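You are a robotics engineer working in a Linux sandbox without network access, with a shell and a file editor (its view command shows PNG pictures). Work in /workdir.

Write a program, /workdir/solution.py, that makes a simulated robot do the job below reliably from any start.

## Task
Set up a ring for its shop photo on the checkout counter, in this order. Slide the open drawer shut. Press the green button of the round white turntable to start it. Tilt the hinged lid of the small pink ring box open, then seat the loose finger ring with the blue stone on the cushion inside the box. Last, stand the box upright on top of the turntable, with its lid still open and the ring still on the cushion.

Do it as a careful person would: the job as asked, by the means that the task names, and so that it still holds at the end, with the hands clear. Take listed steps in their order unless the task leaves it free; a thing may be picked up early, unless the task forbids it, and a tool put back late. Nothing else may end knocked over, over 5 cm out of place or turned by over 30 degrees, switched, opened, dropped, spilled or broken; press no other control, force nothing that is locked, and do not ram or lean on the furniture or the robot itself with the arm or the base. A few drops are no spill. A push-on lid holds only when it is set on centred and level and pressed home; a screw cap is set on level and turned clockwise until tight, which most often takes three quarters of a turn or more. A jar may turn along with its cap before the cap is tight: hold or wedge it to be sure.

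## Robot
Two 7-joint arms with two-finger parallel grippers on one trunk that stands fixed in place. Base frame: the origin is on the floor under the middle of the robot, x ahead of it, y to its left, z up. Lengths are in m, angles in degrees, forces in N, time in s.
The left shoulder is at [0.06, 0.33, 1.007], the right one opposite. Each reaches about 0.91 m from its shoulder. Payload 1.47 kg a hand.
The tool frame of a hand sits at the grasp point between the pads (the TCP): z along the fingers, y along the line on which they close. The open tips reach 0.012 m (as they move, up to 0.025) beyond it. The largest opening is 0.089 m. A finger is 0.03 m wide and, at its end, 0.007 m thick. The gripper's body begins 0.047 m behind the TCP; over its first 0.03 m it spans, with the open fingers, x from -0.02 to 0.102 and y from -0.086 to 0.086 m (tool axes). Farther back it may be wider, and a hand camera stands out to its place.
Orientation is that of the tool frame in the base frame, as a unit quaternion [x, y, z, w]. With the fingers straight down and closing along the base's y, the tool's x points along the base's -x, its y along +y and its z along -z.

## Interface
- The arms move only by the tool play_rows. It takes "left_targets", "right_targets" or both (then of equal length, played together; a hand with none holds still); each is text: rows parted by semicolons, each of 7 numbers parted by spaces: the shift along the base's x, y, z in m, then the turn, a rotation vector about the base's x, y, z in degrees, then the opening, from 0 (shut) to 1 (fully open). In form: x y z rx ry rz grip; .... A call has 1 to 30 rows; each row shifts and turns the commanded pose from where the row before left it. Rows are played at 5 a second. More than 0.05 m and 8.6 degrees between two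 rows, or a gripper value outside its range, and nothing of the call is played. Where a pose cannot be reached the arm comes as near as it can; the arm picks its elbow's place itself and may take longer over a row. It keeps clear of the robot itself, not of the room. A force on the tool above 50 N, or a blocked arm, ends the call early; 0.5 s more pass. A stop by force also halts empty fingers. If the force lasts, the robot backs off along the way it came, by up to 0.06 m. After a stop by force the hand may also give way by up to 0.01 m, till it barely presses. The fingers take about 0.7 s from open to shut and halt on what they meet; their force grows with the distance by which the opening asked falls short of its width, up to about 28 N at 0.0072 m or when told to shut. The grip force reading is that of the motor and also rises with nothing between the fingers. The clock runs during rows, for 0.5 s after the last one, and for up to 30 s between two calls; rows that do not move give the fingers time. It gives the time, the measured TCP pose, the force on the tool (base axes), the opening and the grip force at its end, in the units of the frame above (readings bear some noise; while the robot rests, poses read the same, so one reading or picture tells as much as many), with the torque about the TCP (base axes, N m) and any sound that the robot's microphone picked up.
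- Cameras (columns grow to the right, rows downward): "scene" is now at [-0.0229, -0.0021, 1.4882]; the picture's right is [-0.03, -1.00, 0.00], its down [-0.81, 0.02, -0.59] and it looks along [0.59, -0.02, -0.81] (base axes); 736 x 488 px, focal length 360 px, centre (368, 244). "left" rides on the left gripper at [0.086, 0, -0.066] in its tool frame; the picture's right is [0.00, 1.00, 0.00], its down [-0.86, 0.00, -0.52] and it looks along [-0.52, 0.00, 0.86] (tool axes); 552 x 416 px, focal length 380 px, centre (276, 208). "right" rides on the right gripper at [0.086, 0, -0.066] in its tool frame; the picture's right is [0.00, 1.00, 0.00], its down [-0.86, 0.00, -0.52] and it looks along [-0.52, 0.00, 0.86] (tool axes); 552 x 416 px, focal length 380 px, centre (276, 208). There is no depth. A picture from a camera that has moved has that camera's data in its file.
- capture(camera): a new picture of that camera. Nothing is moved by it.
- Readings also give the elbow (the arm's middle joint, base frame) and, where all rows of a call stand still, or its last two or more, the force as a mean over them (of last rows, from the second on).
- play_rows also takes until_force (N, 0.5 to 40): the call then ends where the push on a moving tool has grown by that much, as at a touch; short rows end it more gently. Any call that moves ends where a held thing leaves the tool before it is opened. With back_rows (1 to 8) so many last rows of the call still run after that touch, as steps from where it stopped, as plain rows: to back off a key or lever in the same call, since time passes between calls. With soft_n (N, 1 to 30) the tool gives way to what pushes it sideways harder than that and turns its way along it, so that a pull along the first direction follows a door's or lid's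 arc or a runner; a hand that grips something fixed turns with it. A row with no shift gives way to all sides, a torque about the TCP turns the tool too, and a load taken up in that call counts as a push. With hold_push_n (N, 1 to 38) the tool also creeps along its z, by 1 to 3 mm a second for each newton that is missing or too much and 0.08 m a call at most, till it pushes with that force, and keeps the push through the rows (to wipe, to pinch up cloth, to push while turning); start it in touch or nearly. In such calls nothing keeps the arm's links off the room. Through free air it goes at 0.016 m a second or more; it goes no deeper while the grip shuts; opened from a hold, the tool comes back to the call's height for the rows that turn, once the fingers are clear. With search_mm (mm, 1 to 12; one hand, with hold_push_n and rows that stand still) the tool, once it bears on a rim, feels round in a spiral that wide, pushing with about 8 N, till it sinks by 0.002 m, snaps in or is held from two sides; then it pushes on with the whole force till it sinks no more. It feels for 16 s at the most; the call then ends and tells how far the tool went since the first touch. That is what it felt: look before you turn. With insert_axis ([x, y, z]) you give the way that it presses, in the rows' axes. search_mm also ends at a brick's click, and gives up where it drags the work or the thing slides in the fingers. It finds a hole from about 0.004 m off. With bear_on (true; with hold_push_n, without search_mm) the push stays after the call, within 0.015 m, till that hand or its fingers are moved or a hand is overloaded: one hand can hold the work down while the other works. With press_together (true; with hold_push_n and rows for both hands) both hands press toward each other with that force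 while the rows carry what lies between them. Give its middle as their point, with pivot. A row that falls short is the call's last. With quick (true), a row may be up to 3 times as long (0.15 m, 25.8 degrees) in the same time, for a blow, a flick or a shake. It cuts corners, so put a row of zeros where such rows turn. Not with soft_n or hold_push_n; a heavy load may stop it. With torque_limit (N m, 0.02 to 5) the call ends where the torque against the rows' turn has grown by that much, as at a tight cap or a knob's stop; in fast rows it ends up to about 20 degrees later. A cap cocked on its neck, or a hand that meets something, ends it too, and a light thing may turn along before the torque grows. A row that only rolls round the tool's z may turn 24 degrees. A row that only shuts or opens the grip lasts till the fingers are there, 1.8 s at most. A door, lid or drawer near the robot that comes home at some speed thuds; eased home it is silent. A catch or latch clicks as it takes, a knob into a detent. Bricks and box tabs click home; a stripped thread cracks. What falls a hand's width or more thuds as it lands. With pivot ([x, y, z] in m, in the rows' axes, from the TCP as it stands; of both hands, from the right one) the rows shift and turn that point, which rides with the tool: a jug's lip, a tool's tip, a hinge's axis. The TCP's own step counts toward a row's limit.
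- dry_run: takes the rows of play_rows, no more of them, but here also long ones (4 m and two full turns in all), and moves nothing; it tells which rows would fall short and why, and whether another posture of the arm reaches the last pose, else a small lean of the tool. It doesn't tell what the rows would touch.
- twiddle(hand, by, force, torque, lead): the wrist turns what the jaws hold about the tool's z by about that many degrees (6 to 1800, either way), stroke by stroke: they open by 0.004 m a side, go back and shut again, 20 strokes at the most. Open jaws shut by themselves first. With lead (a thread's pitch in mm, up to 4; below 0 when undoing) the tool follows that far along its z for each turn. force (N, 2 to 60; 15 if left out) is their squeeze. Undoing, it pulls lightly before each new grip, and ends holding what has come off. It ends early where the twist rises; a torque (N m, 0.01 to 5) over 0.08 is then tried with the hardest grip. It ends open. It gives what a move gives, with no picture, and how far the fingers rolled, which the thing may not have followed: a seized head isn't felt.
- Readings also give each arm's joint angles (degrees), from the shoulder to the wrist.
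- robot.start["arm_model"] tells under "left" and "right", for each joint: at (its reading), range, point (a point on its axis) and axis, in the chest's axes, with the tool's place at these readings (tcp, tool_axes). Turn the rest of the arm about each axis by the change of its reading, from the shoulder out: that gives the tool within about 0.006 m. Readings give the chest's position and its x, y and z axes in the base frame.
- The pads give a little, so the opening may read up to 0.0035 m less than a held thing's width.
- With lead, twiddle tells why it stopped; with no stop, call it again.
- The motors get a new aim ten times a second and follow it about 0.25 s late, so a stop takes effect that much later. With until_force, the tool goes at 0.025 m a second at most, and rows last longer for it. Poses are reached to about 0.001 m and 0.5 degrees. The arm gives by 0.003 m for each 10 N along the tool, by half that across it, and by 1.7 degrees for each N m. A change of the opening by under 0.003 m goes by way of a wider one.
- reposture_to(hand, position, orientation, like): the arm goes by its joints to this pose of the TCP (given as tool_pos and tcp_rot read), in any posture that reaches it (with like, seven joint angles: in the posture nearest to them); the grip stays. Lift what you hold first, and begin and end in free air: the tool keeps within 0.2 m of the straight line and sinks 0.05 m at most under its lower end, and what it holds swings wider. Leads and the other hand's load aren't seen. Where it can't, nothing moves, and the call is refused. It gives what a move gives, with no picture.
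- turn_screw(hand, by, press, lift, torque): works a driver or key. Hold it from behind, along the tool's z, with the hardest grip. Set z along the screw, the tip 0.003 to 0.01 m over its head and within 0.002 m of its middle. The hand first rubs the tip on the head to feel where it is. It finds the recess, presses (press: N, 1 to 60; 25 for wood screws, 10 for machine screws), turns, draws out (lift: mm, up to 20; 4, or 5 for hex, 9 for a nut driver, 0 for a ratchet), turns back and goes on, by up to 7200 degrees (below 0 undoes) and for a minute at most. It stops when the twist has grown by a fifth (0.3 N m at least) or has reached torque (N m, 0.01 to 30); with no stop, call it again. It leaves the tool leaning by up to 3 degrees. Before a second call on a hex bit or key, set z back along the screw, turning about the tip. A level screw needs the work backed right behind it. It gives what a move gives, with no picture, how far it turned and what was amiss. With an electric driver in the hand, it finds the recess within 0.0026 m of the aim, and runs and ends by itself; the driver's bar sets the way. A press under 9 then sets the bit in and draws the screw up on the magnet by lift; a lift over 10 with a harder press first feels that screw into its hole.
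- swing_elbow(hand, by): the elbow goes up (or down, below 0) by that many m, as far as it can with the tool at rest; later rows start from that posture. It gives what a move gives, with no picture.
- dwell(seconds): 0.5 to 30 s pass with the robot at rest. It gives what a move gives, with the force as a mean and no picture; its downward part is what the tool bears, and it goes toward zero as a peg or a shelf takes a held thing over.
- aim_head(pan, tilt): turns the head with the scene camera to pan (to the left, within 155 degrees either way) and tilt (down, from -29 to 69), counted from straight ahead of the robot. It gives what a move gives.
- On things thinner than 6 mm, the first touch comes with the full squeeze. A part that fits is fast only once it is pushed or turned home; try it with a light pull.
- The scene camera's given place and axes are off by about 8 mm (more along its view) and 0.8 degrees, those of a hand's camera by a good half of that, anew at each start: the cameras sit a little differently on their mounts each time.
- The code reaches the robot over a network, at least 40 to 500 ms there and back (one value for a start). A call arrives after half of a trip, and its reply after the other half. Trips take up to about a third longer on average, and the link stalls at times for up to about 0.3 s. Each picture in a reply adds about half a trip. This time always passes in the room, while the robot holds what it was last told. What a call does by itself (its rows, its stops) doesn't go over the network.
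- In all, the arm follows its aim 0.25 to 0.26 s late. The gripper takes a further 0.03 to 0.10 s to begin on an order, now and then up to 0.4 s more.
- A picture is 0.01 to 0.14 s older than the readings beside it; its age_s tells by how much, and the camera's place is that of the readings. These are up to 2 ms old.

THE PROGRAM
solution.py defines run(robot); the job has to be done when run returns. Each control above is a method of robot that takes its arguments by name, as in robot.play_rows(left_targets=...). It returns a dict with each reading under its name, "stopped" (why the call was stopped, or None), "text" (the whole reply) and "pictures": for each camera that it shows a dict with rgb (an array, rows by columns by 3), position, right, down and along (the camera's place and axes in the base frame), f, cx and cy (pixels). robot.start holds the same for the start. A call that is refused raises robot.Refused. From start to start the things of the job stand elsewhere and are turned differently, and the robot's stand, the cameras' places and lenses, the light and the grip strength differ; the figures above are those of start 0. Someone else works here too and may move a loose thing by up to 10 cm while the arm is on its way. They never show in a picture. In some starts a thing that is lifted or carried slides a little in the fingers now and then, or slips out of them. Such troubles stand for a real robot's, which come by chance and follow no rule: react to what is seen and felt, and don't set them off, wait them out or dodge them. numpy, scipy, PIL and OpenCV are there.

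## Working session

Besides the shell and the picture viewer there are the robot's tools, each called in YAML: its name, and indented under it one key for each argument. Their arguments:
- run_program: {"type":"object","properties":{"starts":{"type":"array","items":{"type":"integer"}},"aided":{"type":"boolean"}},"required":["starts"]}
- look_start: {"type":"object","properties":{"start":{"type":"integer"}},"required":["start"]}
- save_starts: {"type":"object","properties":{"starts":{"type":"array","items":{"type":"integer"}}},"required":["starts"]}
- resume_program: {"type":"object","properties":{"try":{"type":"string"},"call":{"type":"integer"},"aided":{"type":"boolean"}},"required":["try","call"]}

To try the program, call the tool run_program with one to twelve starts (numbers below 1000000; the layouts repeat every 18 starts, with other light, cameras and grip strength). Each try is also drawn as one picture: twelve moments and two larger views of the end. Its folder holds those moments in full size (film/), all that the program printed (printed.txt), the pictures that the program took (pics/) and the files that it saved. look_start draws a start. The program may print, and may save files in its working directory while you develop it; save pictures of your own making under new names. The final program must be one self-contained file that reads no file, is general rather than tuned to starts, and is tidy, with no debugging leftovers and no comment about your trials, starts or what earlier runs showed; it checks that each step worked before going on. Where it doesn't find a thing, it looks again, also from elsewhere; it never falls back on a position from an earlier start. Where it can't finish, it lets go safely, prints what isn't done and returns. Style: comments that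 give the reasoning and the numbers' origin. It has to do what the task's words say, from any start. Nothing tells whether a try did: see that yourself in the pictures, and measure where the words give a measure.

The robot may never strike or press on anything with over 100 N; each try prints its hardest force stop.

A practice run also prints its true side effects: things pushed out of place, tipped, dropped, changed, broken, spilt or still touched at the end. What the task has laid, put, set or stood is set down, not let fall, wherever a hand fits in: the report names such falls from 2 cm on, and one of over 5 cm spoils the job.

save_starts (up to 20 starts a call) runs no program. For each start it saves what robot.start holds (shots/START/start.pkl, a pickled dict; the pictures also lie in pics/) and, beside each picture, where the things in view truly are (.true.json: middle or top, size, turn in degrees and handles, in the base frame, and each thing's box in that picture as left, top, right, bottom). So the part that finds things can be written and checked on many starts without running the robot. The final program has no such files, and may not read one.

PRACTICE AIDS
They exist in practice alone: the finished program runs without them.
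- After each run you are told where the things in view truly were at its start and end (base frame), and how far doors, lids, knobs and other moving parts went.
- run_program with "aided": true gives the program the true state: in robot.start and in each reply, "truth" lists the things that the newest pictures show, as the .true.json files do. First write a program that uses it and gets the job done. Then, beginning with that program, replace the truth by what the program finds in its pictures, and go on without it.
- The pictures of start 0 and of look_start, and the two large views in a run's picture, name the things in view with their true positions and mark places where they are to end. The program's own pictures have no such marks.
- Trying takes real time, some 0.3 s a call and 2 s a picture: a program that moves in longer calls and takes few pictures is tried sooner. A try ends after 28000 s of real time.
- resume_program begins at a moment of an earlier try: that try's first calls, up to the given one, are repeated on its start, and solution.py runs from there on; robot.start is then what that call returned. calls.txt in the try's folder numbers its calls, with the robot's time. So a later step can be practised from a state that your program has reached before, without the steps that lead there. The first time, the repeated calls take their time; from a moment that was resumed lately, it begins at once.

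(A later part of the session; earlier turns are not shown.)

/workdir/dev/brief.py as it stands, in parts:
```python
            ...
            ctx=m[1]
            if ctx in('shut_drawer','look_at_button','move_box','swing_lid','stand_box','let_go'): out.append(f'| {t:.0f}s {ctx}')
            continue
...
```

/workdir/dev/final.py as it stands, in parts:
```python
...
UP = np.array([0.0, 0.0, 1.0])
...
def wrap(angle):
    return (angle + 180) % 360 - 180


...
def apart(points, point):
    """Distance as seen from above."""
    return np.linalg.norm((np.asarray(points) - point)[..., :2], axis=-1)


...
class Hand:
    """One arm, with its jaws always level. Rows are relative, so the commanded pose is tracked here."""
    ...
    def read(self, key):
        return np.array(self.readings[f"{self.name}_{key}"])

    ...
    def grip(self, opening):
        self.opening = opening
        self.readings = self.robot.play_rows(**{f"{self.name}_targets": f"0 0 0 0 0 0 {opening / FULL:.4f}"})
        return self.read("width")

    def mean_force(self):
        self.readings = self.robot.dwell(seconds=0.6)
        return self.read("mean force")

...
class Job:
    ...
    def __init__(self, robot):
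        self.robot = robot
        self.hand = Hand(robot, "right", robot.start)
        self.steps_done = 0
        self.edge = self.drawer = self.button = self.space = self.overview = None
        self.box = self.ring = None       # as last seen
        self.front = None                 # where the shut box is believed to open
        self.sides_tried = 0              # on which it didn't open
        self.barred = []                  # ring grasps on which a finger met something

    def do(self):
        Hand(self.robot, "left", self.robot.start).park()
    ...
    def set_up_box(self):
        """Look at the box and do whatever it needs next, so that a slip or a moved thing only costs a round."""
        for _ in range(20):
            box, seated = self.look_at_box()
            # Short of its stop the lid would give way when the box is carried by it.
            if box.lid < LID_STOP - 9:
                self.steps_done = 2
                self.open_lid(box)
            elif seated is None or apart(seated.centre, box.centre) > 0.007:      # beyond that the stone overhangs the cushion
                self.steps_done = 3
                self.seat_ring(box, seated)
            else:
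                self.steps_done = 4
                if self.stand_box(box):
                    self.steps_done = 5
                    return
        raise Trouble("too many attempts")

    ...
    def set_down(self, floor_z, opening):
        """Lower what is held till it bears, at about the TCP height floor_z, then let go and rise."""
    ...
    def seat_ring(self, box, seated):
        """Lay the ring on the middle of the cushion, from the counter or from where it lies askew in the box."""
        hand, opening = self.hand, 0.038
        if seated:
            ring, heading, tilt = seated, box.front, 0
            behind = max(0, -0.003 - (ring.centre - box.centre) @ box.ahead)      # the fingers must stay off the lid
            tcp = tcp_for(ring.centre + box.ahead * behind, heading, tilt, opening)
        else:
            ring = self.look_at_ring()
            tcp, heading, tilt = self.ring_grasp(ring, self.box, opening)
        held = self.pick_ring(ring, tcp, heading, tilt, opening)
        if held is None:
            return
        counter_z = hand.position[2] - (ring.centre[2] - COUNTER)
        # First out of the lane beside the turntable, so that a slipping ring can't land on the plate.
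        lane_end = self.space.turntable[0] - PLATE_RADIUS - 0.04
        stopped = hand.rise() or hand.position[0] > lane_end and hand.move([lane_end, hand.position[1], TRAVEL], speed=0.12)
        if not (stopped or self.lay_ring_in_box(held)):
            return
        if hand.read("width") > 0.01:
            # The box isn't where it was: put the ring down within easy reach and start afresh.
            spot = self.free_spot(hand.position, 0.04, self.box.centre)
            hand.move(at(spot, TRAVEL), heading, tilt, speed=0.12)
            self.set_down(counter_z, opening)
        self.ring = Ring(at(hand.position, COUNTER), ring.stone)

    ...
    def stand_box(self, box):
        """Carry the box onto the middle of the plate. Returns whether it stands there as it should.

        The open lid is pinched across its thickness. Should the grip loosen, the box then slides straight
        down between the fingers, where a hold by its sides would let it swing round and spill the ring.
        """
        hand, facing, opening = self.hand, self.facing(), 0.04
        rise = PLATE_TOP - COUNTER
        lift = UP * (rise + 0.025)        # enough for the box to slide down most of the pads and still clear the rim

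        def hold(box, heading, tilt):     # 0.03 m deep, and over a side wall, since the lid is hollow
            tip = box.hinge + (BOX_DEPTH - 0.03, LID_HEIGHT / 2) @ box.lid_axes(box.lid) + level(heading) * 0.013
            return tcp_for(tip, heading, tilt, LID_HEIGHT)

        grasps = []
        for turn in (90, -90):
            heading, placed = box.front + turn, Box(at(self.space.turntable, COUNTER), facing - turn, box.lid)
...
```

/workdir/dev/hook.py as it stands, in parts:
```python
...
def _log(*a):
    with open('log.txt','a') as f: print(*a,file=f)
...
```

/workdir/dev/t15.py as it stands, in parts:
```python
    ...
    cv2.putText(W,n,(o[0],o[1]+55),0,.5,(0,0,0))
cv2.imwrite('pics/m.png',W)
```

View /workdir/runs/019_start204/film.png

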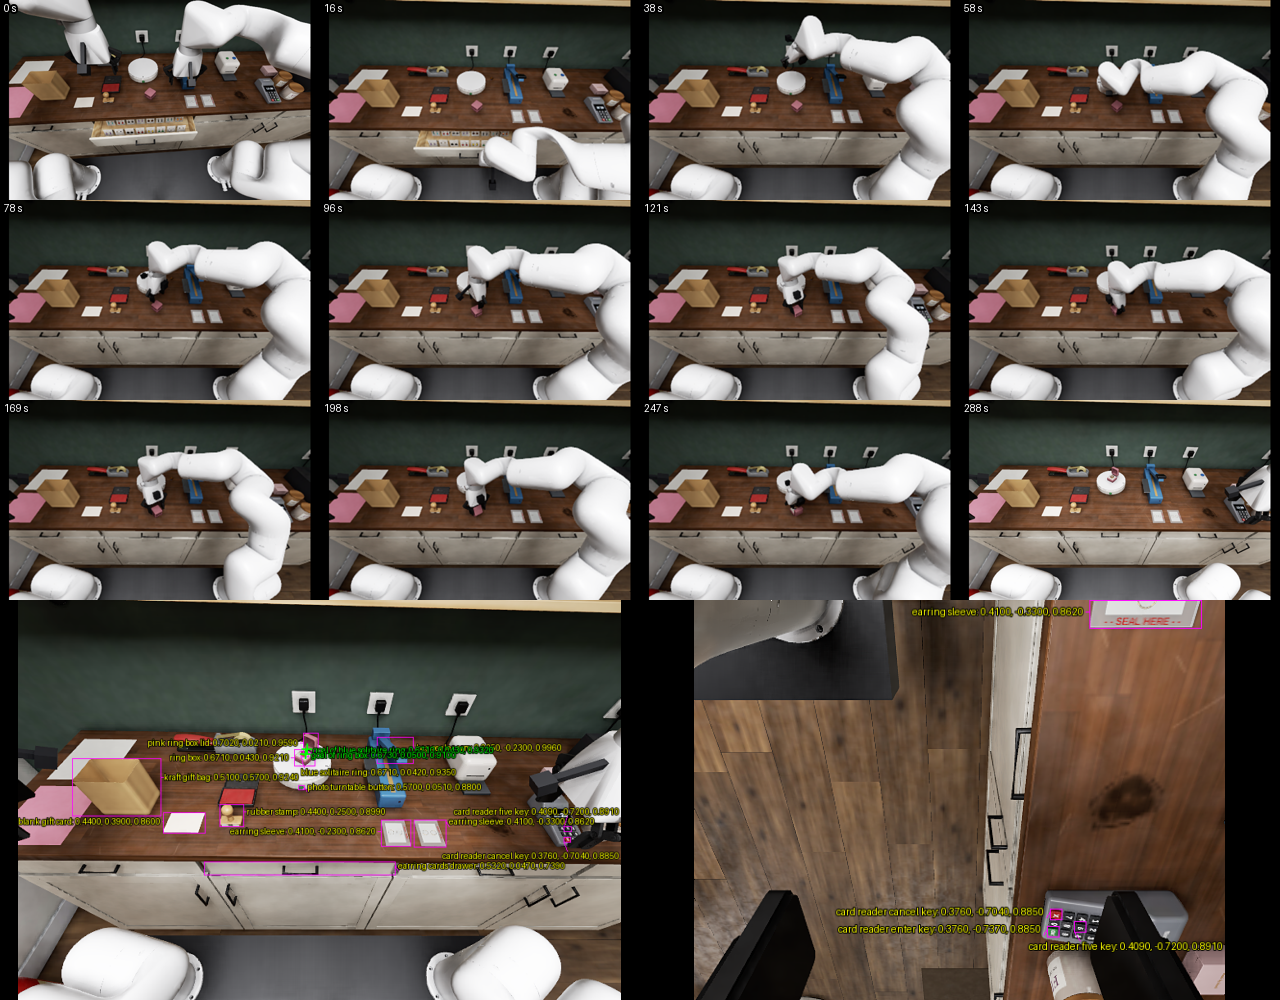

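```bash
cd /workdir && awk '/>> pick_ring/{f=1} f{print} /<< seat_ring/{if(f)exit}' runs/019_start192/log.txt | cut -c1-230; grep -n -i "left the tool" -B3 -A3 runs/019_start192/calls.txt | cut -c1-400; sed -n '/>> move_box/,/<< move_box/p' runs/019_start202/log.txt | head -12 | cut -c1-220;  sed -n '/>> move_box/,/<< move_box/p' runs/019_start203/log.txt | head -12 | cut -c1-220
```

```text
>> pick_ring (,([0.5315, 0.056, 0.86],60),[0.5315, 0.056, 0.8841],45,0,0.038)
   192.4 [0.5311, 0.0578, 0.981] h45 t0 err [-0.4, 1.8, 1.0] F [-0.05, -0.11, -0.13] w 0.0379 [52, 29, -18, 77, 9, 76, -11]  
   . find_ring (V17,[0.5315, 0.056, 0.86],0.03) = ([0.533, 0.056, 0.86],65)
   194.9 [0.5331, 0.0563, 0.902] h45 t-0 err [0.1, 0.3, -0.1] F [0.4, -0.5, 0.4] w 0.0379 [52, 31, -16, 86, 10, 64, -12]  
   197.7 [0.5331, 0.0548, 0.8844] h45 t0 err [0.1, -1.2, 6.3] F [-0.5, -1.2, 0.2] w 0.0379 [52, 32, -16, 88, 10, 61, -12] stopped in row 11 (right hand): the force on the tool changed by as much as was asked; the commanded pose no
   199.1 [0.5328, 0.055, 0.8868] h45 t0 err [-0.3, 0.2, 0.4] F [0.5, 0.5, 0.8] w 0.0379 [52, 32, -16, 87, 9, 62, -11]  
   . grip (,0) = 0.0213
<< pick_ring  = [0.0007, -0.0, 0.0264]
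   202.1 [0.5332, 0.055, 0.9743] h45 t-0 err [0.1, 0.2, -5.7] F [0.6, 0.6, 0.5] w 0.0002 [51, 29, -16, 78, 8, 75, -10] stopped in row 8 (right hand): the held thing left the tool; the commanded pose is now the measured one 
<< seat_ring  = None
>> move_box (,Box([0.3769, 0.0449, 0.86],f23.8,lid0.0))
>> free_spot (,[0.3769, 0.0449, 0.86],0.06,[0.4157, -0.0573, 0.86])
<< free_spot  = [0.4129, 0.061, 0.86]
   88.7 [0.377, 0.0451, 0.9802] h24 t0 err [0.1, 0.2, 0.2] F [0.7, 0.1, 0.1] w 0.072 [27, 4, 23, 111, -1, 65, 27]  
   90.7 [0.3775, 0.0453, 0.9363] h24 t0 err [0.6, 0.4, 0.7] F [-0.1, 0.4, 1.3] w 0.072 [27, 6, 23, 115, -3, 59, 28]  
   92.9 [0.3775, 0.0457, 0.9186] h24 t-0 err [0.6, 0.8, 18.0] F [-1.1, -1.3, 1.4] w 0.072 [28, 8, 23, 117, -4, 56, 29] stopped in row 7 (right hand): the force on the tool changed by as much as was asked; the commanded p
   . grip (,0.072) = 0.072
<< move_box  = False
>> move_box (,Box([0.385, -0.0097, 0.86],f26.9,lid0.0))
>> free_spot (,[0.385, -0.0097, 0.86],0.06,[0.4137, -0.057, 0.86])
<< free_spot  = [0.4129, 0.061, 0.86]
   107.2 [0.3848, -0.0105, 0.9794] h27 t0 err [-0.2, -0.8, -0.6] F [-0.2, 0.2, 0.1] w 0.072 [24, -3, 21, 118, 1, 65, 17]  
>> move_box (,Box([0.4746, 0.0999, 0.86],f66.2,lid0.0))
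>> free_spot (,[0.4746, 0.0999, 0.86],0.06,[0.4702, -0.0406, 0.86])
<< free_spot  = [0.4628, 0.08, 0.86]
   81.6 [0.4754, 0.0996, 0.9788] h-24 t0 err [0.8, -0.3, -1.2] F [-0.8, 0.6, -0.3] w 0.072 [34, 26, 16, 81, -7, 74, 74]  
   83.4 [0.4738, 0.1001, 0.9343] h-24 t-0 err [-0.8, 0.2, -1.3] F [0.2, -0.2, -0.2] w 0.072 [34, 27, 16, 88, -7, 67, 74]  
   85.8 [0.4741, 0.1005, 0.9113] h-24 t-0 err [-0.5, 0.6, 10.7] F [-0.1, 0.0, 1.1] w 0.072 [34, 28, 15, 90, -8, 64, 75] stopped in row 9 (right hand): the force on the tool changed by as much as was asked; the commanded 
   . grip (,0.072) = 0.072
<< move_box  = False
>> move_box (,Box([0.4396, 0.0388, 0.86],f65.9,lid0.0))
>> free_spot (,[0.4396, 0.0388, 0.86],0.06,[0.4675, -0.0427, 0.86])
<< free_spot  = [0.4628, 0.07, 0.86]
   99.4 [0.4403, 0.0382, 0.9802] h66 t0 err [0.7, -0.6, 0.2] F [0.4, -0.4, 0.2] w 0.0722 [30, 12, 15, 101, -3, 68, -20]  
```

```bash
cd /workdir && python3 - <<'EOF'
s=open('dev/final.py').read()
s=s.replace("lift = UP * (rise + 0.025)        # enough for the box to slide down most of the pads and still clear the rim",
            "lift = UP * (rise + 0.03)         # enough for the box to slide down the pads and still clear the rim")
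open('dev/final.py','w').write(s)
EOF
cat > dev/hook2.py <<'EOF'

# ---- development only: let the load go once, to exercise the recovery code
import random as _r, inspect as _in
_mv=Hand.move; _st=dict(mode=None,done=False)
_MODES=MODES
def _drop(s):
    w=float(s.read('width')); s.grip(w+0.006); s.mean_force(); s.grip(0); _st['done']=True; _log('>> DROPPED_'+_st['mode'],s.position,s.read('width'))
def _m(s,position,heading=None,tilt=None,**k):
    if _st['mode'] is None: _st['mode']=_r.SystemRandom().choice(_MODES)
    fr=[f.function for f in _in.stack()[1:3]]; mode=_st['mode']
    if not _st['done'] and s.opening==0 and s.read('width')>0.01:
        p=np.asarray(position,float); part=None
        if fr[0]=='stand_box' and heading is None and mode in('box35','box55','box80'): part=int(mode[3:])/80
        if fr[0]=='stand_box' and heading is not None and mode=='boxway': part=0.2
        if fr[0]=='lay_ring_in_box' and heading is not None and mode=='ringover': part=1.0
        if fr[0]=='lay_ring_in_box' and heading is not None and mode=='ringway': part=0.6
        if part:
            _mv(s,s.position+part*(p-s.position),None if heading is None else s.heading+part*wrap(heading-s.heading),None if tilt is None else s.tilt+part*(tilt-s.tilt),**k)
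            _drop(s); return 'the held thing left the tool' if s.read('width')<0.01 else _mv(s,position,heading,tilt,**k)
    return _mv(s,position,heading,tilt,**k)
Hand.move=_m
EOF
cat dev/final.py dev/hook.py > solution.py; sed "s/=MODES/=['box35','box55','box80','boxway']/" dev/hook2.py >> solution.py; python3 -c "import solution"
sed -i "s/if ctx in('shut_drawer',/if ctx.startswith('DROP') or ctx in('shut_drawer',/" dev/brief.py
```

```text
(no output)
```

run_program:
  starts: [200,201,202,205,195,190]

```text
start 200: the program ran to its end; ended at 351 s after 186 calls; force stops 0; side effects: none; picture: runs/020_start200/film.png
truly, at the start (base frame, m): earring cards drawer middle [0.412, 0.047, 0.739], slid to 0.12 (shut 0.0, open 0.338); photo turntable button middle [0.567, 0.05, 0.88], slid to -0.0 (shut 0.0, open 0.002); pink ring box lid middle [0.432, -0.016, 0.895], turned to -0.0 degrees (shut 0.0, open 95.0); blue solitaire ring middle [0.728, -0.097, 0.863], turned -29.0 degrees; pink ring box cushion top [0.432, -0.016, 0.882], turned 91.0 degrees; ring box middle [0.432, -0.016, 0.871], turned 91.0 degrees; photo turntable top [0.67, 0.05, 0.91], turned -90.0 degrees; earring sleeve middle [0.41, -0.23, 0.862], turned -90.0 degrees; bag sealer arm middle [0.625, -0.23, 0.996], turned to 24.0 degrees (shut 24.0, open -1.0); rubber stamp middle [0.44, 0.25, 0.899], turned -90.0 degrees; earring sleeve middle [0.41, -0.33, 0.862], turned -90.0 degrees; three-bead earring card middle [0.37, -0.108, 0.742], turned -90.0 degrees; oval drop earring card middle [0.37, -0.17, 0.742], turned -90.0 degrees; oval drop earring card middle [0.3, -0.108, 0.742], turned -90.0 degrees; four-bead earring card middle [0.37, -0.046, 0.742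], turned -90.0 degrees; bag sealer middle [0.65, -0.214, 0.907], turned -90.0 degrees
truly, at the end (base frame, m): earring cards drawer middle [0.532, 0.047, 0.739], slid to -0.0 (shut 0.0, open 0.338); photo turntable button middle [0.568, 0.05, 0.88], slid to -0.0 (shut 0.0, open 0.002); pink ring box lid middle [0.692, 0.018, 0.959], turned to 91.0 degrees (shut 0.0, open 95.0); blue solitaire ring middle [0.676, 0.05, 0.935], turned 42.0 degrees; pink ring box cushion top [0.673, 0.051, 0.932], turned -151.0 degrees; ring box middle [0.673, 0.051, 0.921], turned -151.0 degrees; photo turntable top [0.671, 0.05, 0.91], turned 56.0 degrees; earring sleeve middle [0.41, -0.33, 0.862], turned -90.0 degrees; kraft gift bag middle [0.51, 0.57, 0.924]; blank gift card middle [0.44, 0.39, 0.86], turned -90.0 degrees; earring sleeve middle [0.41, -0.23, 0.862], turned -90.0 degrees; card reader cancel key middle [0.376, -0.704, 0.885], slid to -0.0 (shut 0.0, open 0.002); rubber stamp middle [0.44, 0.25, 0.899], turned -90.0 degrees; card reader five key middle [0.409, -0.72, 0.891], slid to -0.0 (shut 0.0, open 0.002); card reader enter key middle [0.376, -0.737, 0.885], slid to -0.0 (shut 0.0, open 0.002); bag sealer arm middle [0.625, -0.23, 0.996], turned to 24.0 degrees (shut 24.0, open -1.0)
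truly, parts that move: earring cards drawer slides from 0 (shut) to 338 (open) mm: 120 at the start, -0 to 120 on the way, -0 at the end; photo turntable button slides from 0 (shut) to 2 (open) mm: -0 at the start, -0 to 1.1 on the way, -0 at the end; pink ring box lid turns from 0 (shut) to 95 (open) degrees: -0 at the start, -0 to 95 on the way, 91 at the end; bag sealer arm turns from 24 (shut) to -1 (open) degrees: 24 at the start, 24 to 24 on the way, 24 at the end; card reader cancel key slides from 0 (shut) to 2 (open) mm: -0 at the start, -0 to -0 on the way, -0 at the end; card reader five key slides from 0 (shut) to 2 (open) mm: -0 at the start, -0 to -0 on the way, -0 at the end; card reader enter key slides from 0 (shut) to 2 (open) mm: -0 at the start, -0 to -0 on the way, -0 at the end; photo turntable plate turns from 0 (shut) to 360 (open) degrees: -0 at the start, -0 to 12897.2 on the way, 12897.2 at the end
Done: the open box stands on the turning turntable with the ring on its cushion.

start 201: the program ran to its end; ended at 274 s after 122 calls; force stops 0; side effects: none; picture: runs/020_start201/film.png
truly, at the start (base frame, m): earring cards drawer middle [0.462, 0.047, 0.739], slid to 0.12 (shut 0.0, open 0.338); photo turntable button middle [0.617, 0.05, 0.88], slid to -0.0 (shut 0.0, open 0.002); pink ring box lid middle [0.493, -0.121, 0.895], turned to -0.0 degrees (shut 0.0, open 95.0); blue solitaire ring middle [0.526, 0.152, 0.863], turned -51.0 degrees; pink ring box cushion top [0.493, -0.121, 0.882], turned 119.0 degrees; ring box middle [0.493, -0.121, 0.871], turned 119.0 degrees; photo turntable top [0.72, 0.05, 0.91], turned -90.0 degrees; rubber stamp middle [0.49, 0.25, 0.899], turned -90.0 degrees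; earring sleeve middle [0.46, -0.23, 0.862], turned -90.0 degrees; earring sleeve middle [0.46, -0.33, 0.862], turned -90.0 degrees; ink pad middle [0.62, 0.25, 0.868], turned -90.0 degrees; bag sealer arm middle [0.675, -0.23, 0.996], turned to 24.0 degrees (shut 24.0, open -1.0); blank gift card middle [0.49, 0.39, 0.86], turned -90.0 degrees; flower earring card middle [0.35, 0.14, 0.742], turned -90.0 degrees; stud earring card middle [0.35, 0.202, 0.742], turned -90.0 degrees; star earring card middle [0.42, 0.14, 0.742], turned -90.0 degrees
truly, at the end (base frame, m): earring cards drawer middle [0.582, 0.047, 0.739], slid to -0.0 (shut 0.0, open 0.338); photo turntable button middle [0.617, 0.05, 0.88], slid to -0.0 (shut 0.0, open 0.002); pink ring box lid middle [0.758, 0.063, 0.959], turned to 91.5 degrees (shut 0.0, open 95.0); blue solitaire ring middle [0.725, 0.056, 0.935], turned 164.0 degrees; pink ring box cushion top [0.722, 0.049, 0.932], turned -68.0 degrees; ring box middle [0.722, 0.049, 0.921], turned -68.0 degrees; photo turntable top [0.72, 0.05, 0.91], turned 152.0 degrees; earring sleeve middle [0.46, -0.33, 0.862], turned -90.0 degrees; kraft gift bag middle [0.56, 0.57, 0.924]; blank gift card middle [0.49, 0.39, 0.86], turned -90.0 degrees; earring sleeve middle [0.46, -0.23, 0.862], turned -90.0 degrees; card reader cancel key middle [0.426, -0.704, 0.885], slid to -0.0 (shut 0.0, open 0.002); rubber stamp middle [0.49, 0.25, 0.899], turned -90.0 degrees; card reader five key middle [0.459, -0.72, 0.891], slid to -0.0 (shut 0.0, open 0.002)
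truly, parts that move: earring cards drawer slides from 0 (shut) to 338 (open) mm: 120 at the start, -0 to 120 on the way, -0 at the end; photo turntable button slides from 0 (shut) to 2 (open) mm: -0 at the start, -0 to 1.6 on the way, -0 at the end; pink ring box lid turns from 0 (shut) to 95 (open) degrees: -0 at the start, -0 to 95 on the way, 91.5 at the end; bag sealer arm turns from 24 (shut) to -1 (open) degrees: 24 at the start, 24 to 24 on the way, 24 at the end; card reader cancel key slides from 0 (shut) to 2 (open) mm: -0 at the start, -0 to -0 on the way, -0 at the end; card reader five key slides from 0 (shut) to 2 (open) mm: -0 at the start, -0 to -0 on the way, -0 at the end; card reader enter key slides from 0 (shut) to 2 (open) mm: -0 at the start, -0 to -0 on the way, -0 at the end; photo turntable plate turns from 0 (shut) to 360 (open) degrees: -0 at the start, -0 to 9004 on the way, 9004 at the end
Done: the open box stands on the turning turntable with the ring on its cushion.

start 202: the program ran to its end; ended at 276 s after 123 calls; force stops 0; side effects: none; picture: runs/020_start202/film.png
truly, at the start (base frame, m): earring cards drawer middle [0.412, 0.047, 0.739], slid to 0.12 (shut 0.0, open 0.338); photo turntable button middle [0.567, 0.05, 0.88], slid to -0.0 (shut 0.0, open 0.002); pink ring box lid middle [0.377, 0.045, 0.895], turned to -0.0 degrees (shut 0.0, open 95.0); blue solitaire ring middle [0.413, -0.057, 0.863], turned -139.0 degrees; pink ring box cushion top [0.377, 0.045, 0.882], turned 114.0 degrees; ring box middle [0.377, 0.045, 0.871], turned 114.0 degrees; photo turntable top [0.67, 0.05, 0.91], turned -90.0 degrees; rubber stamp middle [0.44, 0.25, 0.899], turned -90.0 degrees; ink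 pad middle [0.57, 0.25, 0.868], turned -90.0 degrees; blank gift card middle [0.44, 0.39, 0.86], turned -90.0 degrees; bag sealer arm middle [0.625, -0.23, 0.996], turned to 24.0 degrees (shut 24.0, open -1.0); earring sleeve middle [0.41, -0.23, 0.862], turned -90.0 degrees; kite earring card middle [0.37, 0.202, 0.742], turned -90.0 degrees; three-bead earring card middle [0.37, 0.264, 0.742], turned -90.0 degrees; star earring card middle [0.37, 0.14, 0.742], turned -90.0 degrees; stud earring card middle [0.3, 0.202, 0.742], turned -90.0 degrees
truly, at the end (base frame, m): earring cards drawer middle [0.532, 0.047, 0.739], slid to -0.0 (shut 0.0, open 0.338); photo turntable button middle [0.568, 0.05, 0.88], slid to -0.0 (shut 0.0, open 0.002); pink ring box lid middle [0.633, 0.045, 0.959], turned to 91.7 degrees (shut 0.0, open 95.0); ring box middle [0.672, 0.047, 0.921], turned 93.0 degrees; earring sleeve middle [0.41, -0.33, 0.862], turned -90.0 degrees; kraft gift bag middle [0.51, 0.57, 0.924]; blank gift card middle [0.44, 0.39, 0.86], turned -90.0 degrees; earring sleeve middle [0.41, -0.23, 0.862], turned -90.0 degrees; card reader cancel key middle [0.376, -0.704, 0.885], slid to -0.0 (shut 0.0, open 0.002); rubber stamp middle [0.44, 0.25, 0.899], turned -90.0 degrees; card reader five key middle [0.409, -0.72, 0.891], slid to -0.0 (shut 0.0, open 0.002); card reader enter key middle [0.376, -0.737, 0.885], slid to -0.0 (shut 0.0, open 0.002); bag sealer arm middle [0.625, -0.23, 0.996], turned to 24.0 degrees (shut 24.0, open -1.0)
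truly, parts that move: earring cards drawer slides from 0 (shut) to 338 (open) mm: 120 at the start, -0 to 120 on the way, -0 at the end; photo turntable button slides from 0 (shut) to 2 (open) mm: -0 at the start, -0 to 0.8 on the way, -0 at the end; pink ring box lid turns from 0 (shut) to 95 (open) degrees: -0 at the start, -0 to 95 on the way, 91.7 at the end; bag sealer arm turns from 24 (shut) to -1 (open) degrees: 24 at the start, 24 to 24 on the way, 24 at the end; photo turntable plate turns from 0 (shut) to 360 (open) degrees: -0 at the start, -0 to 9008 on the way, 9008 at the end; card reader cancel key slides from 0 (shut) to 2 (open) mm: -0 at the start, -0 to -0 on the way, -0 at the end; card reader five key slides from 0 (shut) to 2 (open) mm: -0 at the start, -0 to -0 on the way, -0 at the end; card reader enter key slides from 0 (shut) to 2 (open) mm: -0 at the start, -0 to -0 on the way, -0 at the end
Done: the open box stands on the turning turntable with the ring on its cushion.

start 205: the program ran to its end; ended at 286 s after 137 calls; force stops 0; side effects: none; picture: runs/020_start205/film.png
truly, at the start (base frame, m): earring cards drawer middle [0.412, 0.047, 0.739], slid to 0.12 (shut 0.0, open 0.338); photo turntable button middle [0.567, 0.05, 0.88], slid to -0.0 (shut 0.0, open 0.002); pink ring box lid middle [0.452, -0.086, 0.895], turned to -0.0 degrees (shut 0.0, open 95.0); blue solitaire ring middle [0.373, -0.069, 0.863], turned 81.0 degrees; pink ring box cushion top [0.452, -0.086, 0.882], turned 169.0 degrees; ring box middle [0.452, -0.086, 0.871], turned 169.0 degrees; photo turntable top [0.67, 0.05, 0.91], turned -90.0 degrees; earring sleeve middle [0.41, -0.23, 0.862], turned -90.0 degrees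; rubber stamp middle [0.44, 0.25, 0.899], turned -90.0 degrees; earring sleeve middle [0.41, -0.33, 0.862], turned -90.0 degrees; ink pad middle [0.57, 0.25, 0.868], turned -90.0 degrees; blank gift card middle [0.44, 0.39, 0.86], turned -90.0 degrees; oval drop earring card middle [0.37, -0.17, 0.742], turned -90.0 degrees; three-bead earring card middle [0.37, -0.108, 0.742], turned -90.0 degrees; stud earring card middle [0.3, -0.17, 0.742], turned -90.0 degrees; oval drop earring card middle [0.3, -0.108, 0.742], turned -90.0 degrees
truly, at the end (base frame, m): earring cards drawer middle [0.532, 0.047, 0.739], slid to -0.0 (shut 0.0, open 0.338); photo turntable button middle [0.568, 0.05, 0.88], slid to -0.0 (shut 0.0, open 0.002); pink ring box lid middle [0.701, 0.022, 0.959], turned to 90.7 degrees (shut 0.0, open 95.0); blue solitaire ring middle [0.669, 0.05, 0.935], turned -128.0 degrees; pink ring box cushion top [0.671, 0.047, 0.932], turned -129.0 degrees; ring box middle [0.671, 0.047, 0.921], turned -129.0 degrees; photo turntable top [0.671, 0.05, 0.91], turned -170.0 degrees; earring sleeve middle [0.41, -0.33, 0.862], turned -90.0 degrees; kraft gift bag middle [0.51, 0.57, 0.924]; blank gift card middle [0.44, 0.39, 0.86], turned -90.0 degrees; earring sleeve middle [0.41, -0.23, 0.862], turned -90.0 degrees; card reader cancel key middle [0.376, -0.704, 0.885], slid to -0.0 (shut 0.0, open 0.002); rubber stamp middle [0.44, 0.25, 0.899], turned -90.0 degrees; card reader five key middle [0.409, -0.72, 0.891], slid to -0.0 (shut 0.0, open 0.002); card reader enter key middle [0.376, -0.737, 0.885], slid to -0.0 (shut 0.0, open 0.002); bag sealer arm middle [0.625, -0.23, 0.996], turned to 24.0 degrees (shut 24.0, open -1.0)
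truly, parts that move: earring cards drawer slides from 0 (shut) to 338 (open) mm: 120 at the start, -0 to 120 on the way, -0 at the end; photo turntable button slides from 0 (shut) to 2 (open) mm: -0 at the start, -0 to 1 on the way, -0 at the end; pink ring box lid turns from 0 (shut) to 95 (open) degrees: -0 at the start, -0 to 95 on the way, 90.7 at the end; card reader cancel key slides from 0 (shut) to 2 (open) mm: -0 at the start, -0 to -0 on the way, -0 at the end; card reader five key slides from 0 (shut) to 2 (open) mm: -0 at the start, -0 to -0 on the way, -0 at the end; bag sealer arm turns from 24 (shut) to -1 (open) degrees: 24 at the start, 24 to 24 on the way, 24 at the end; photo turntable plate turns from 0 (shut) to 360 (open) degrees: -0 at the start, -0 to 9775.2 on the way, 9775.2 at the end; card reader enter key slides from 0 (shut) to 2 (open) mm: -0 at the start, -0 to -0 on the way, -0 at the end
Done: the open box stands on the turning turntable with the ring on its cushion.

start 195: the program ran to its end; ended at 261 s after 123 calls; force stops 0; side effects: none; picture: runs/020_start195/film.png
truly, at the start (base frame, m): earring cards drawer middle [0.512, 0.097, 0.739], slid to 0.12 (shut 0.0, open 0.338); photo turntable button middle [0.667, 0.1, 0.88], slid to -0.0 (shut 0.0, open 0.002); pink ring box lid middle [0.586, -0.034, 0.895], turned to -0.0 degrees (shut 0.0, open 95.0); blue solitaire ring middle [0.454, -0.046, 0.863], turned 153.0 degrees; pink ring box cushion top [0.586, -0.034, 0.882], turned 123.0 degrees; ring box middle [0.586, -0.034, 0.871], turned 123.0 degrees; photo turntable top [0.77, 0.1, 0.91], turned -90.0 degrees; rubber stamp middle [0.54, 0.3, 0.899], turned -90.0 degrees; ink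 pad middle [0.67, 0.3, 0.868], turned -90.0 degrees; earring sleeve middle [0.51, -0.18, 0.862], turned -90.0 degrees; flower earring card middle [0.4, 0.19, 0.742], turned -90.0 degrees; star earring card middle [0.47, 0.19, 0.742], turned -90.0 degrees; kite earring card middle [0.4, 0.128, 0.742], turned -90.0 degrees; stud earring card middle [0.4, 0.252, 0.742], turned -90.0 degrees; two-bead earring card middle [0.47, 0.128, 0.742], turned -90.0 degrees; kite earring card middle [0.47, 0.252, 0.742], turned -90.0 degrees
truly, at the end (base frame, m): earring cards drawer middle [0.632, 0.097, 0.739], slid to -0.0 (shut 0.0, open 0.338); photo turntable button middle [0.668, 0.1, 0.88], slid to -0.0 (shut 0.0, open 0.002); pink ring box lid middle [0.81, 0.092, 0.958], turned to 92.6 degrees (shut 0.0, open 95.0); blue solitaire ring middle [0.766, 0.102, 0.935], turned -67.0 degrees; pink ring box cushion top [0.772, 0.1, 0.932], turned -102.0 degrees; ring box middle [0.772, 0.1, 0.921], turned -102.0 degrees; photo turntable top [0.771, 0.1, 0.91], turned 95.0 degrees; earring sleeve middle [0.51, -0.28, 0.862], turned -90.0 degrees; blank gift card middle [0.54, 0.44, 0.86], turned -90.0 degrees; card reader cancel key middle [0.476, -0.654, 0.885], slid to -0.0 (shut 0.0, open 0.002); rubber stamp middle [0.54, 0.3, 0.899], turned -90.0 degrees; card reader enter key middle [0.476, -0.687, 0.885], slid to -0.0 (shut 0.0, open 0.002); kraft gift bag middle [0.61, 0.62, 0.924]; card reader five key middle [0.509, -0.67, 0.891], slid to -0.0 (shut 0.0, open 0.002)
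truly, parts that move: earring cards drawer slides from 0 (shut) to 338 (open) mm: 120 at the start, -0 to 120 on the way, -0 at the end; photo turntable button slides from 0 (shut) to 2 (open) mm: -0 at the start, -0 to 1 on the way, -0 at the end; pink ring box lid turns from 0 (shut) to 95 (open) degrees: -0 at the start, -0 to 95 on the way, 92.6 at the end; bag sealer arm turns from 24 (shut) to -1 (open) degrees: 24 at the start, 24 to 24 on the way, 24 at the end; card reader cancel key slides from 0 (shut) to 2 (open) mm: -0 at the start, -0 to -0 on the way, -0 at the end; card reader enter key slides from 0 (shut) to 2 (open) mm: -0 at the start, -0 to -0 on the way, -0 at the end; card reader five key slides from 0 (shut) to 2 (open) mm: -0 at the start, -0 to -0 on the way, -0 at the end; photo turntable plate turns from 0 (shut) to 360 (open) degrees: -0 at the start, -0 to 8588.3 on the way, 8588.3 at the end
Done: the open box stands on the turning turntable with the ring on its cushion.

start 190: the program ran to its end; ended at 279 s after 140 calls; force stops 0; side effects: none; picture: runs/020_start190/film.png
truly, at the start (base frame, m): earring cards drawer middle [0.462, 0.047, 0.739], slid to 0.12 (shut 0.0, open 0.338); photo turntable button middle [0.617, 0.05, 0.88], slid to -0.0 (shut 0.0, open 0.002); pink ring box lid middle [0.474, 0.052, 0.895], turned to -0.0 degrees (shut 0.0, open 95.0); blue solitaire ring middle [0.51, -0.146, 0.863], turned 167.0 degrees; pink ring box cushion top [0.474, 0.052, 0.882], turned 116.0 degrees; ring box middle [0.474, 0.052, 0.871], turned 116.0 degrees; photo turntable top [0.72, 0.05, 0.91], turned -90.0 degrees; rubber stamp middle [0.49, 0.25, 0.899], turned -90.0 degrees; earring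 sleeve middle [0.46, -0.23, 0.862], turned -90.0 degrees; bag sealer arm middle [0.675, -0.23, 0.996], turned to 24.0 degrees (shut 24.0, open -1.0); earring sleeve middle [0.46, -0.33, 0.862], turned -90.0 degrees; ink pad middle [0.62, 0.25, 0.868], turned -90.0 degrees; blank gift card middle [0.49, 0.39, 0.86], turned -90.0 degrees; flower earring card middle [0.35, 0.14, 0.742], turned -90.0 degrees; stud earring card middle [0.35, 0.202, 0.742], turned -90.0 degrees; stud earring card middle [0.35, -0.17, 0.742], turned -90.0 degrees
truly, at the end (base frame, m): earring cards drawer middle [0.582, 0.047, 0.739], slid to -0.0 (shut 0.0, open 0.338); photo turntable button middle [0.618, 0.05, 0.88], slid to -0.0 (shut 0.0, open 0.002); pink ring box lid middle [0.74, 0.018, 0.959], turned to 91.8 degrees (shut 0.0, open 95.0); blue solitaire ring middle [0.718, 0.053, 0.935], turned -148.0 degrees; pink ring box cushion top [0.719, 0.05, 0.932], turned -147.0 degrees; ring box middle [0.719, 0.05, 0.921], turned -147.0 degrees; photo turntable top [0.721, 0.05, 0.91], turned -89.0 degrees; earring sleeve middle [0.46, -0.33, 0.862], turned -90.0 degrees; blank gift card middle [0.49, 0.39, 0.86], turned -90.0 degrees; kraft gift bag middle [0.56, 0.57, 0.924]; earring sleeve middle [0.46, -0.23, 0.862], turned -90.0 degrees; card reader cancel key middle [0.426, -0.704, 0.885], slid to -0.0 (shut 0.0, open 0.002); rubber stamp middle [0.49, 0.25, 0.899], turned -90.0 degrees; card reader five key middle [0.459, -0.72, 0.891], slid to -0.0 (shut 0.0, open 0.002)
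truly, parts that move: earring cards drawer slides from 0 (shut) to 338 (open) mm: 120 at the start, -0 to 120 on the way, -0 at the end; photo turntable button slides from 0 (shut) to 2 (open) mm: -0 at the start, -0 to 1 on the way, -0 at the end; pink ring box lid turns from 0 (shut) to 95 (open) degrees: -0 at the start, -0 to 95 on the way, 91.8 at the end; bag sealer arm turns from 24 (shut) to -1 (open) degrees: 24 at the start, 24 to 24 on the way, 24 at the end; card reader cancel key slides from 0 (shut) to 2 (open) mm: -0 at the start, -0 to -0 on the way, -0 at the end; card reader five key slides from 0 (shut) to 2 (open) mm: -0 at the start, -0 to -0 on the way, -0 at the end; card reader enter key slides from 0 (shut) to 2 (open) mm: -0 at the start, -0 to -0 on the way, -0 at the end; photo turntable plate turns from 0 (shut) to 360 (open) degrees: -0 at the start, -0 to 9500 on the way, 9500 at the end
Done: the open box stands on the turning turntable with the ring on its cushion.
```

```bash
cd /workdir && python3 dev/brief.py runs/020_* | sed 's/.*R(0/R(0/' ; for d in runs/020_*; do grep -h DROPPED $d/log.txt; done
```

```text
## runs/020_start190
R(0.512,-0.149) g90,0 touch+0 w0.0213 touch-0 B(0.493,0.052,f30,l95+R) | 191s stand_box w0.0181 w0.0 | 206s DROPPED_box80 B(0.463,0.041,f41,l93+R) touch-0 w0.022 touch+0 B(0.463,0.041,f41,l93+R) | 244s stand_box w0.0181 touch+1
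## runs/020_start195
R(0.453,-0.047) g30,0 touch+0 w0.0219 touch-1 B(0.526,0.060,f30,l94+R) | 201s stand_box w0.018 w0.0002 | 215s DROPPED_box80 B(0.508,0.059,f31,l95+R) | 224s stand_box w0.0183 touch+0
## runs/020_start200
R(0.731,-0.098) g45,15 touch+0 w0.0212 touch+0 B(0.439,-0.016,f30,l92+R) | 190s stand_box w0.018 w0.0 | 202s DROPPED_box35 B(0.416,-0.030,f34,l0) | 212s move_box w0.0502 touch-1 B(0.413,-0.032,f32,l0) | 234s swing_lid w0.05 6 6 4 cushion-True 3 4 4 -0 B(0.419,-0.030,f31,l56) | 264s swing_lid w0.0503 6 4 4 6 5 1 B(0.426,-0.026,f30,l93+R) touch+0 w0.021 touch+0 B(0.426,-0.026,f31,l93+R) | 317s stand_box w0.0179 touch+0
## runs/020_start201
R(0.531,0.154) g0,10 touch+0 w0.0217 touch+0 B(0.491,-0.076,f30,l94+R) | 210s stand_box w0.0182 w0.0 | 225s DROPPED_box80 B(0.468,-0.088,f3,l95+R) | 235s stand_box w0.0181 touch-1
## runs/020_start202
R(0.415,-0.057) g345,0 touch+0 w0.022 touch-1 B(0.427,0.071,f32,l95+R) | 213s stand_box w0.018 w0.0002 | 227s DROPPED_box55 B(0.408,0.063,f50,l94+R) | 237s stand_box w0.018 touch+1
## runs/020_start205
R(0.371,-0.069) g330,0 touch+0 w0.0215 touch-1 B(0.445,0.035,f32,l94+R) | 200s stand_box w0.0182 w0.0001 | 214s DROPPED_box80 B(0.424,0.043,f35,l94+R) touch+0 w0.0218 touch+0 B(0.424,0.044,f35,l94+R) | 250s stand_box w0.018 touch+6
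>> DROPPED_box80 [0.46096602 0.03456058 1.00626145] 0.0
>> DROPPED_box80 [0.496179   0.03798539 1.00223668] 0.0002
>> DROPPED_box35 [ 0.40501837 -0.02960948  0.96336297] 0.0
>> DROPPED_box80 [ 0.45840812 -0.0937656   1.00632435] 0.0
>> DROPPED_box55 [0.39259475 0.05599393 0.98296424] 0.0002
>> DROPPED_box80 [0.41112369 0.02005047 1.00805097] 0.0001
```

```bash
cd /workdir && python3 - <<'EOF'
s=open('dev/final.py').read()
s=s.replace('''        self.barred = []                  # ring grasps on which a finger met something
''','''        self.barred = []                  # ring grasps on which a finger met something
        self.ring_laid = False            # a ring that only fell into the box has yet to be seated
''')
s=s.replace('''            elif seated is None or apart(seated.centre, box.centre) > 0.007:      # beyond that the stone overhangs the cushion
''','''            # From 0.007 m off the middle, the stone overhangs the cushion.
            elif not (seated and self.ring_laid) or apart(seated.centre, box.centre) > 0.007:
''')
s=s.replace('''        if held is None:
            return
        counter_z''','''        if held is None:
            return
        self.ring_laid = False
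        counter_z''')
s=s.replace('''            self.ring = None
            self.set_down(goal[2], 0.034)''','''            self.ring, self.ring_laid = None, hand.read("width") > 0.01
            self.set_down(goal[2], 0.034)''')
open('dev/final.py','w').write(s)
import glob,cv2,numpy as np
ims=[]
for d in sorted(glob.glob('runs/019_*')):
    f=sorted(glob.glob(d+'/v*.png'))[-1]; im=cv2.imread(f)
    ims.append(cv2.resize(im[138:278,206:346],None,fx=2,fy=2,interpolation=cv2.INTER_CUBIC))
cv2.imwrite('pics/m.png',np.vstack([np.hstack(ims[:6]),np.hstack(ims[6:])]))
EOF
cat dev/final.py dev/hook.py > solution.py; sed "s/=MODES/=['ringover','ringover','ringway','boxway']/" dev/hook2.py >> solution.py; python3 -c "import solution"
```

```text
(no output)
```

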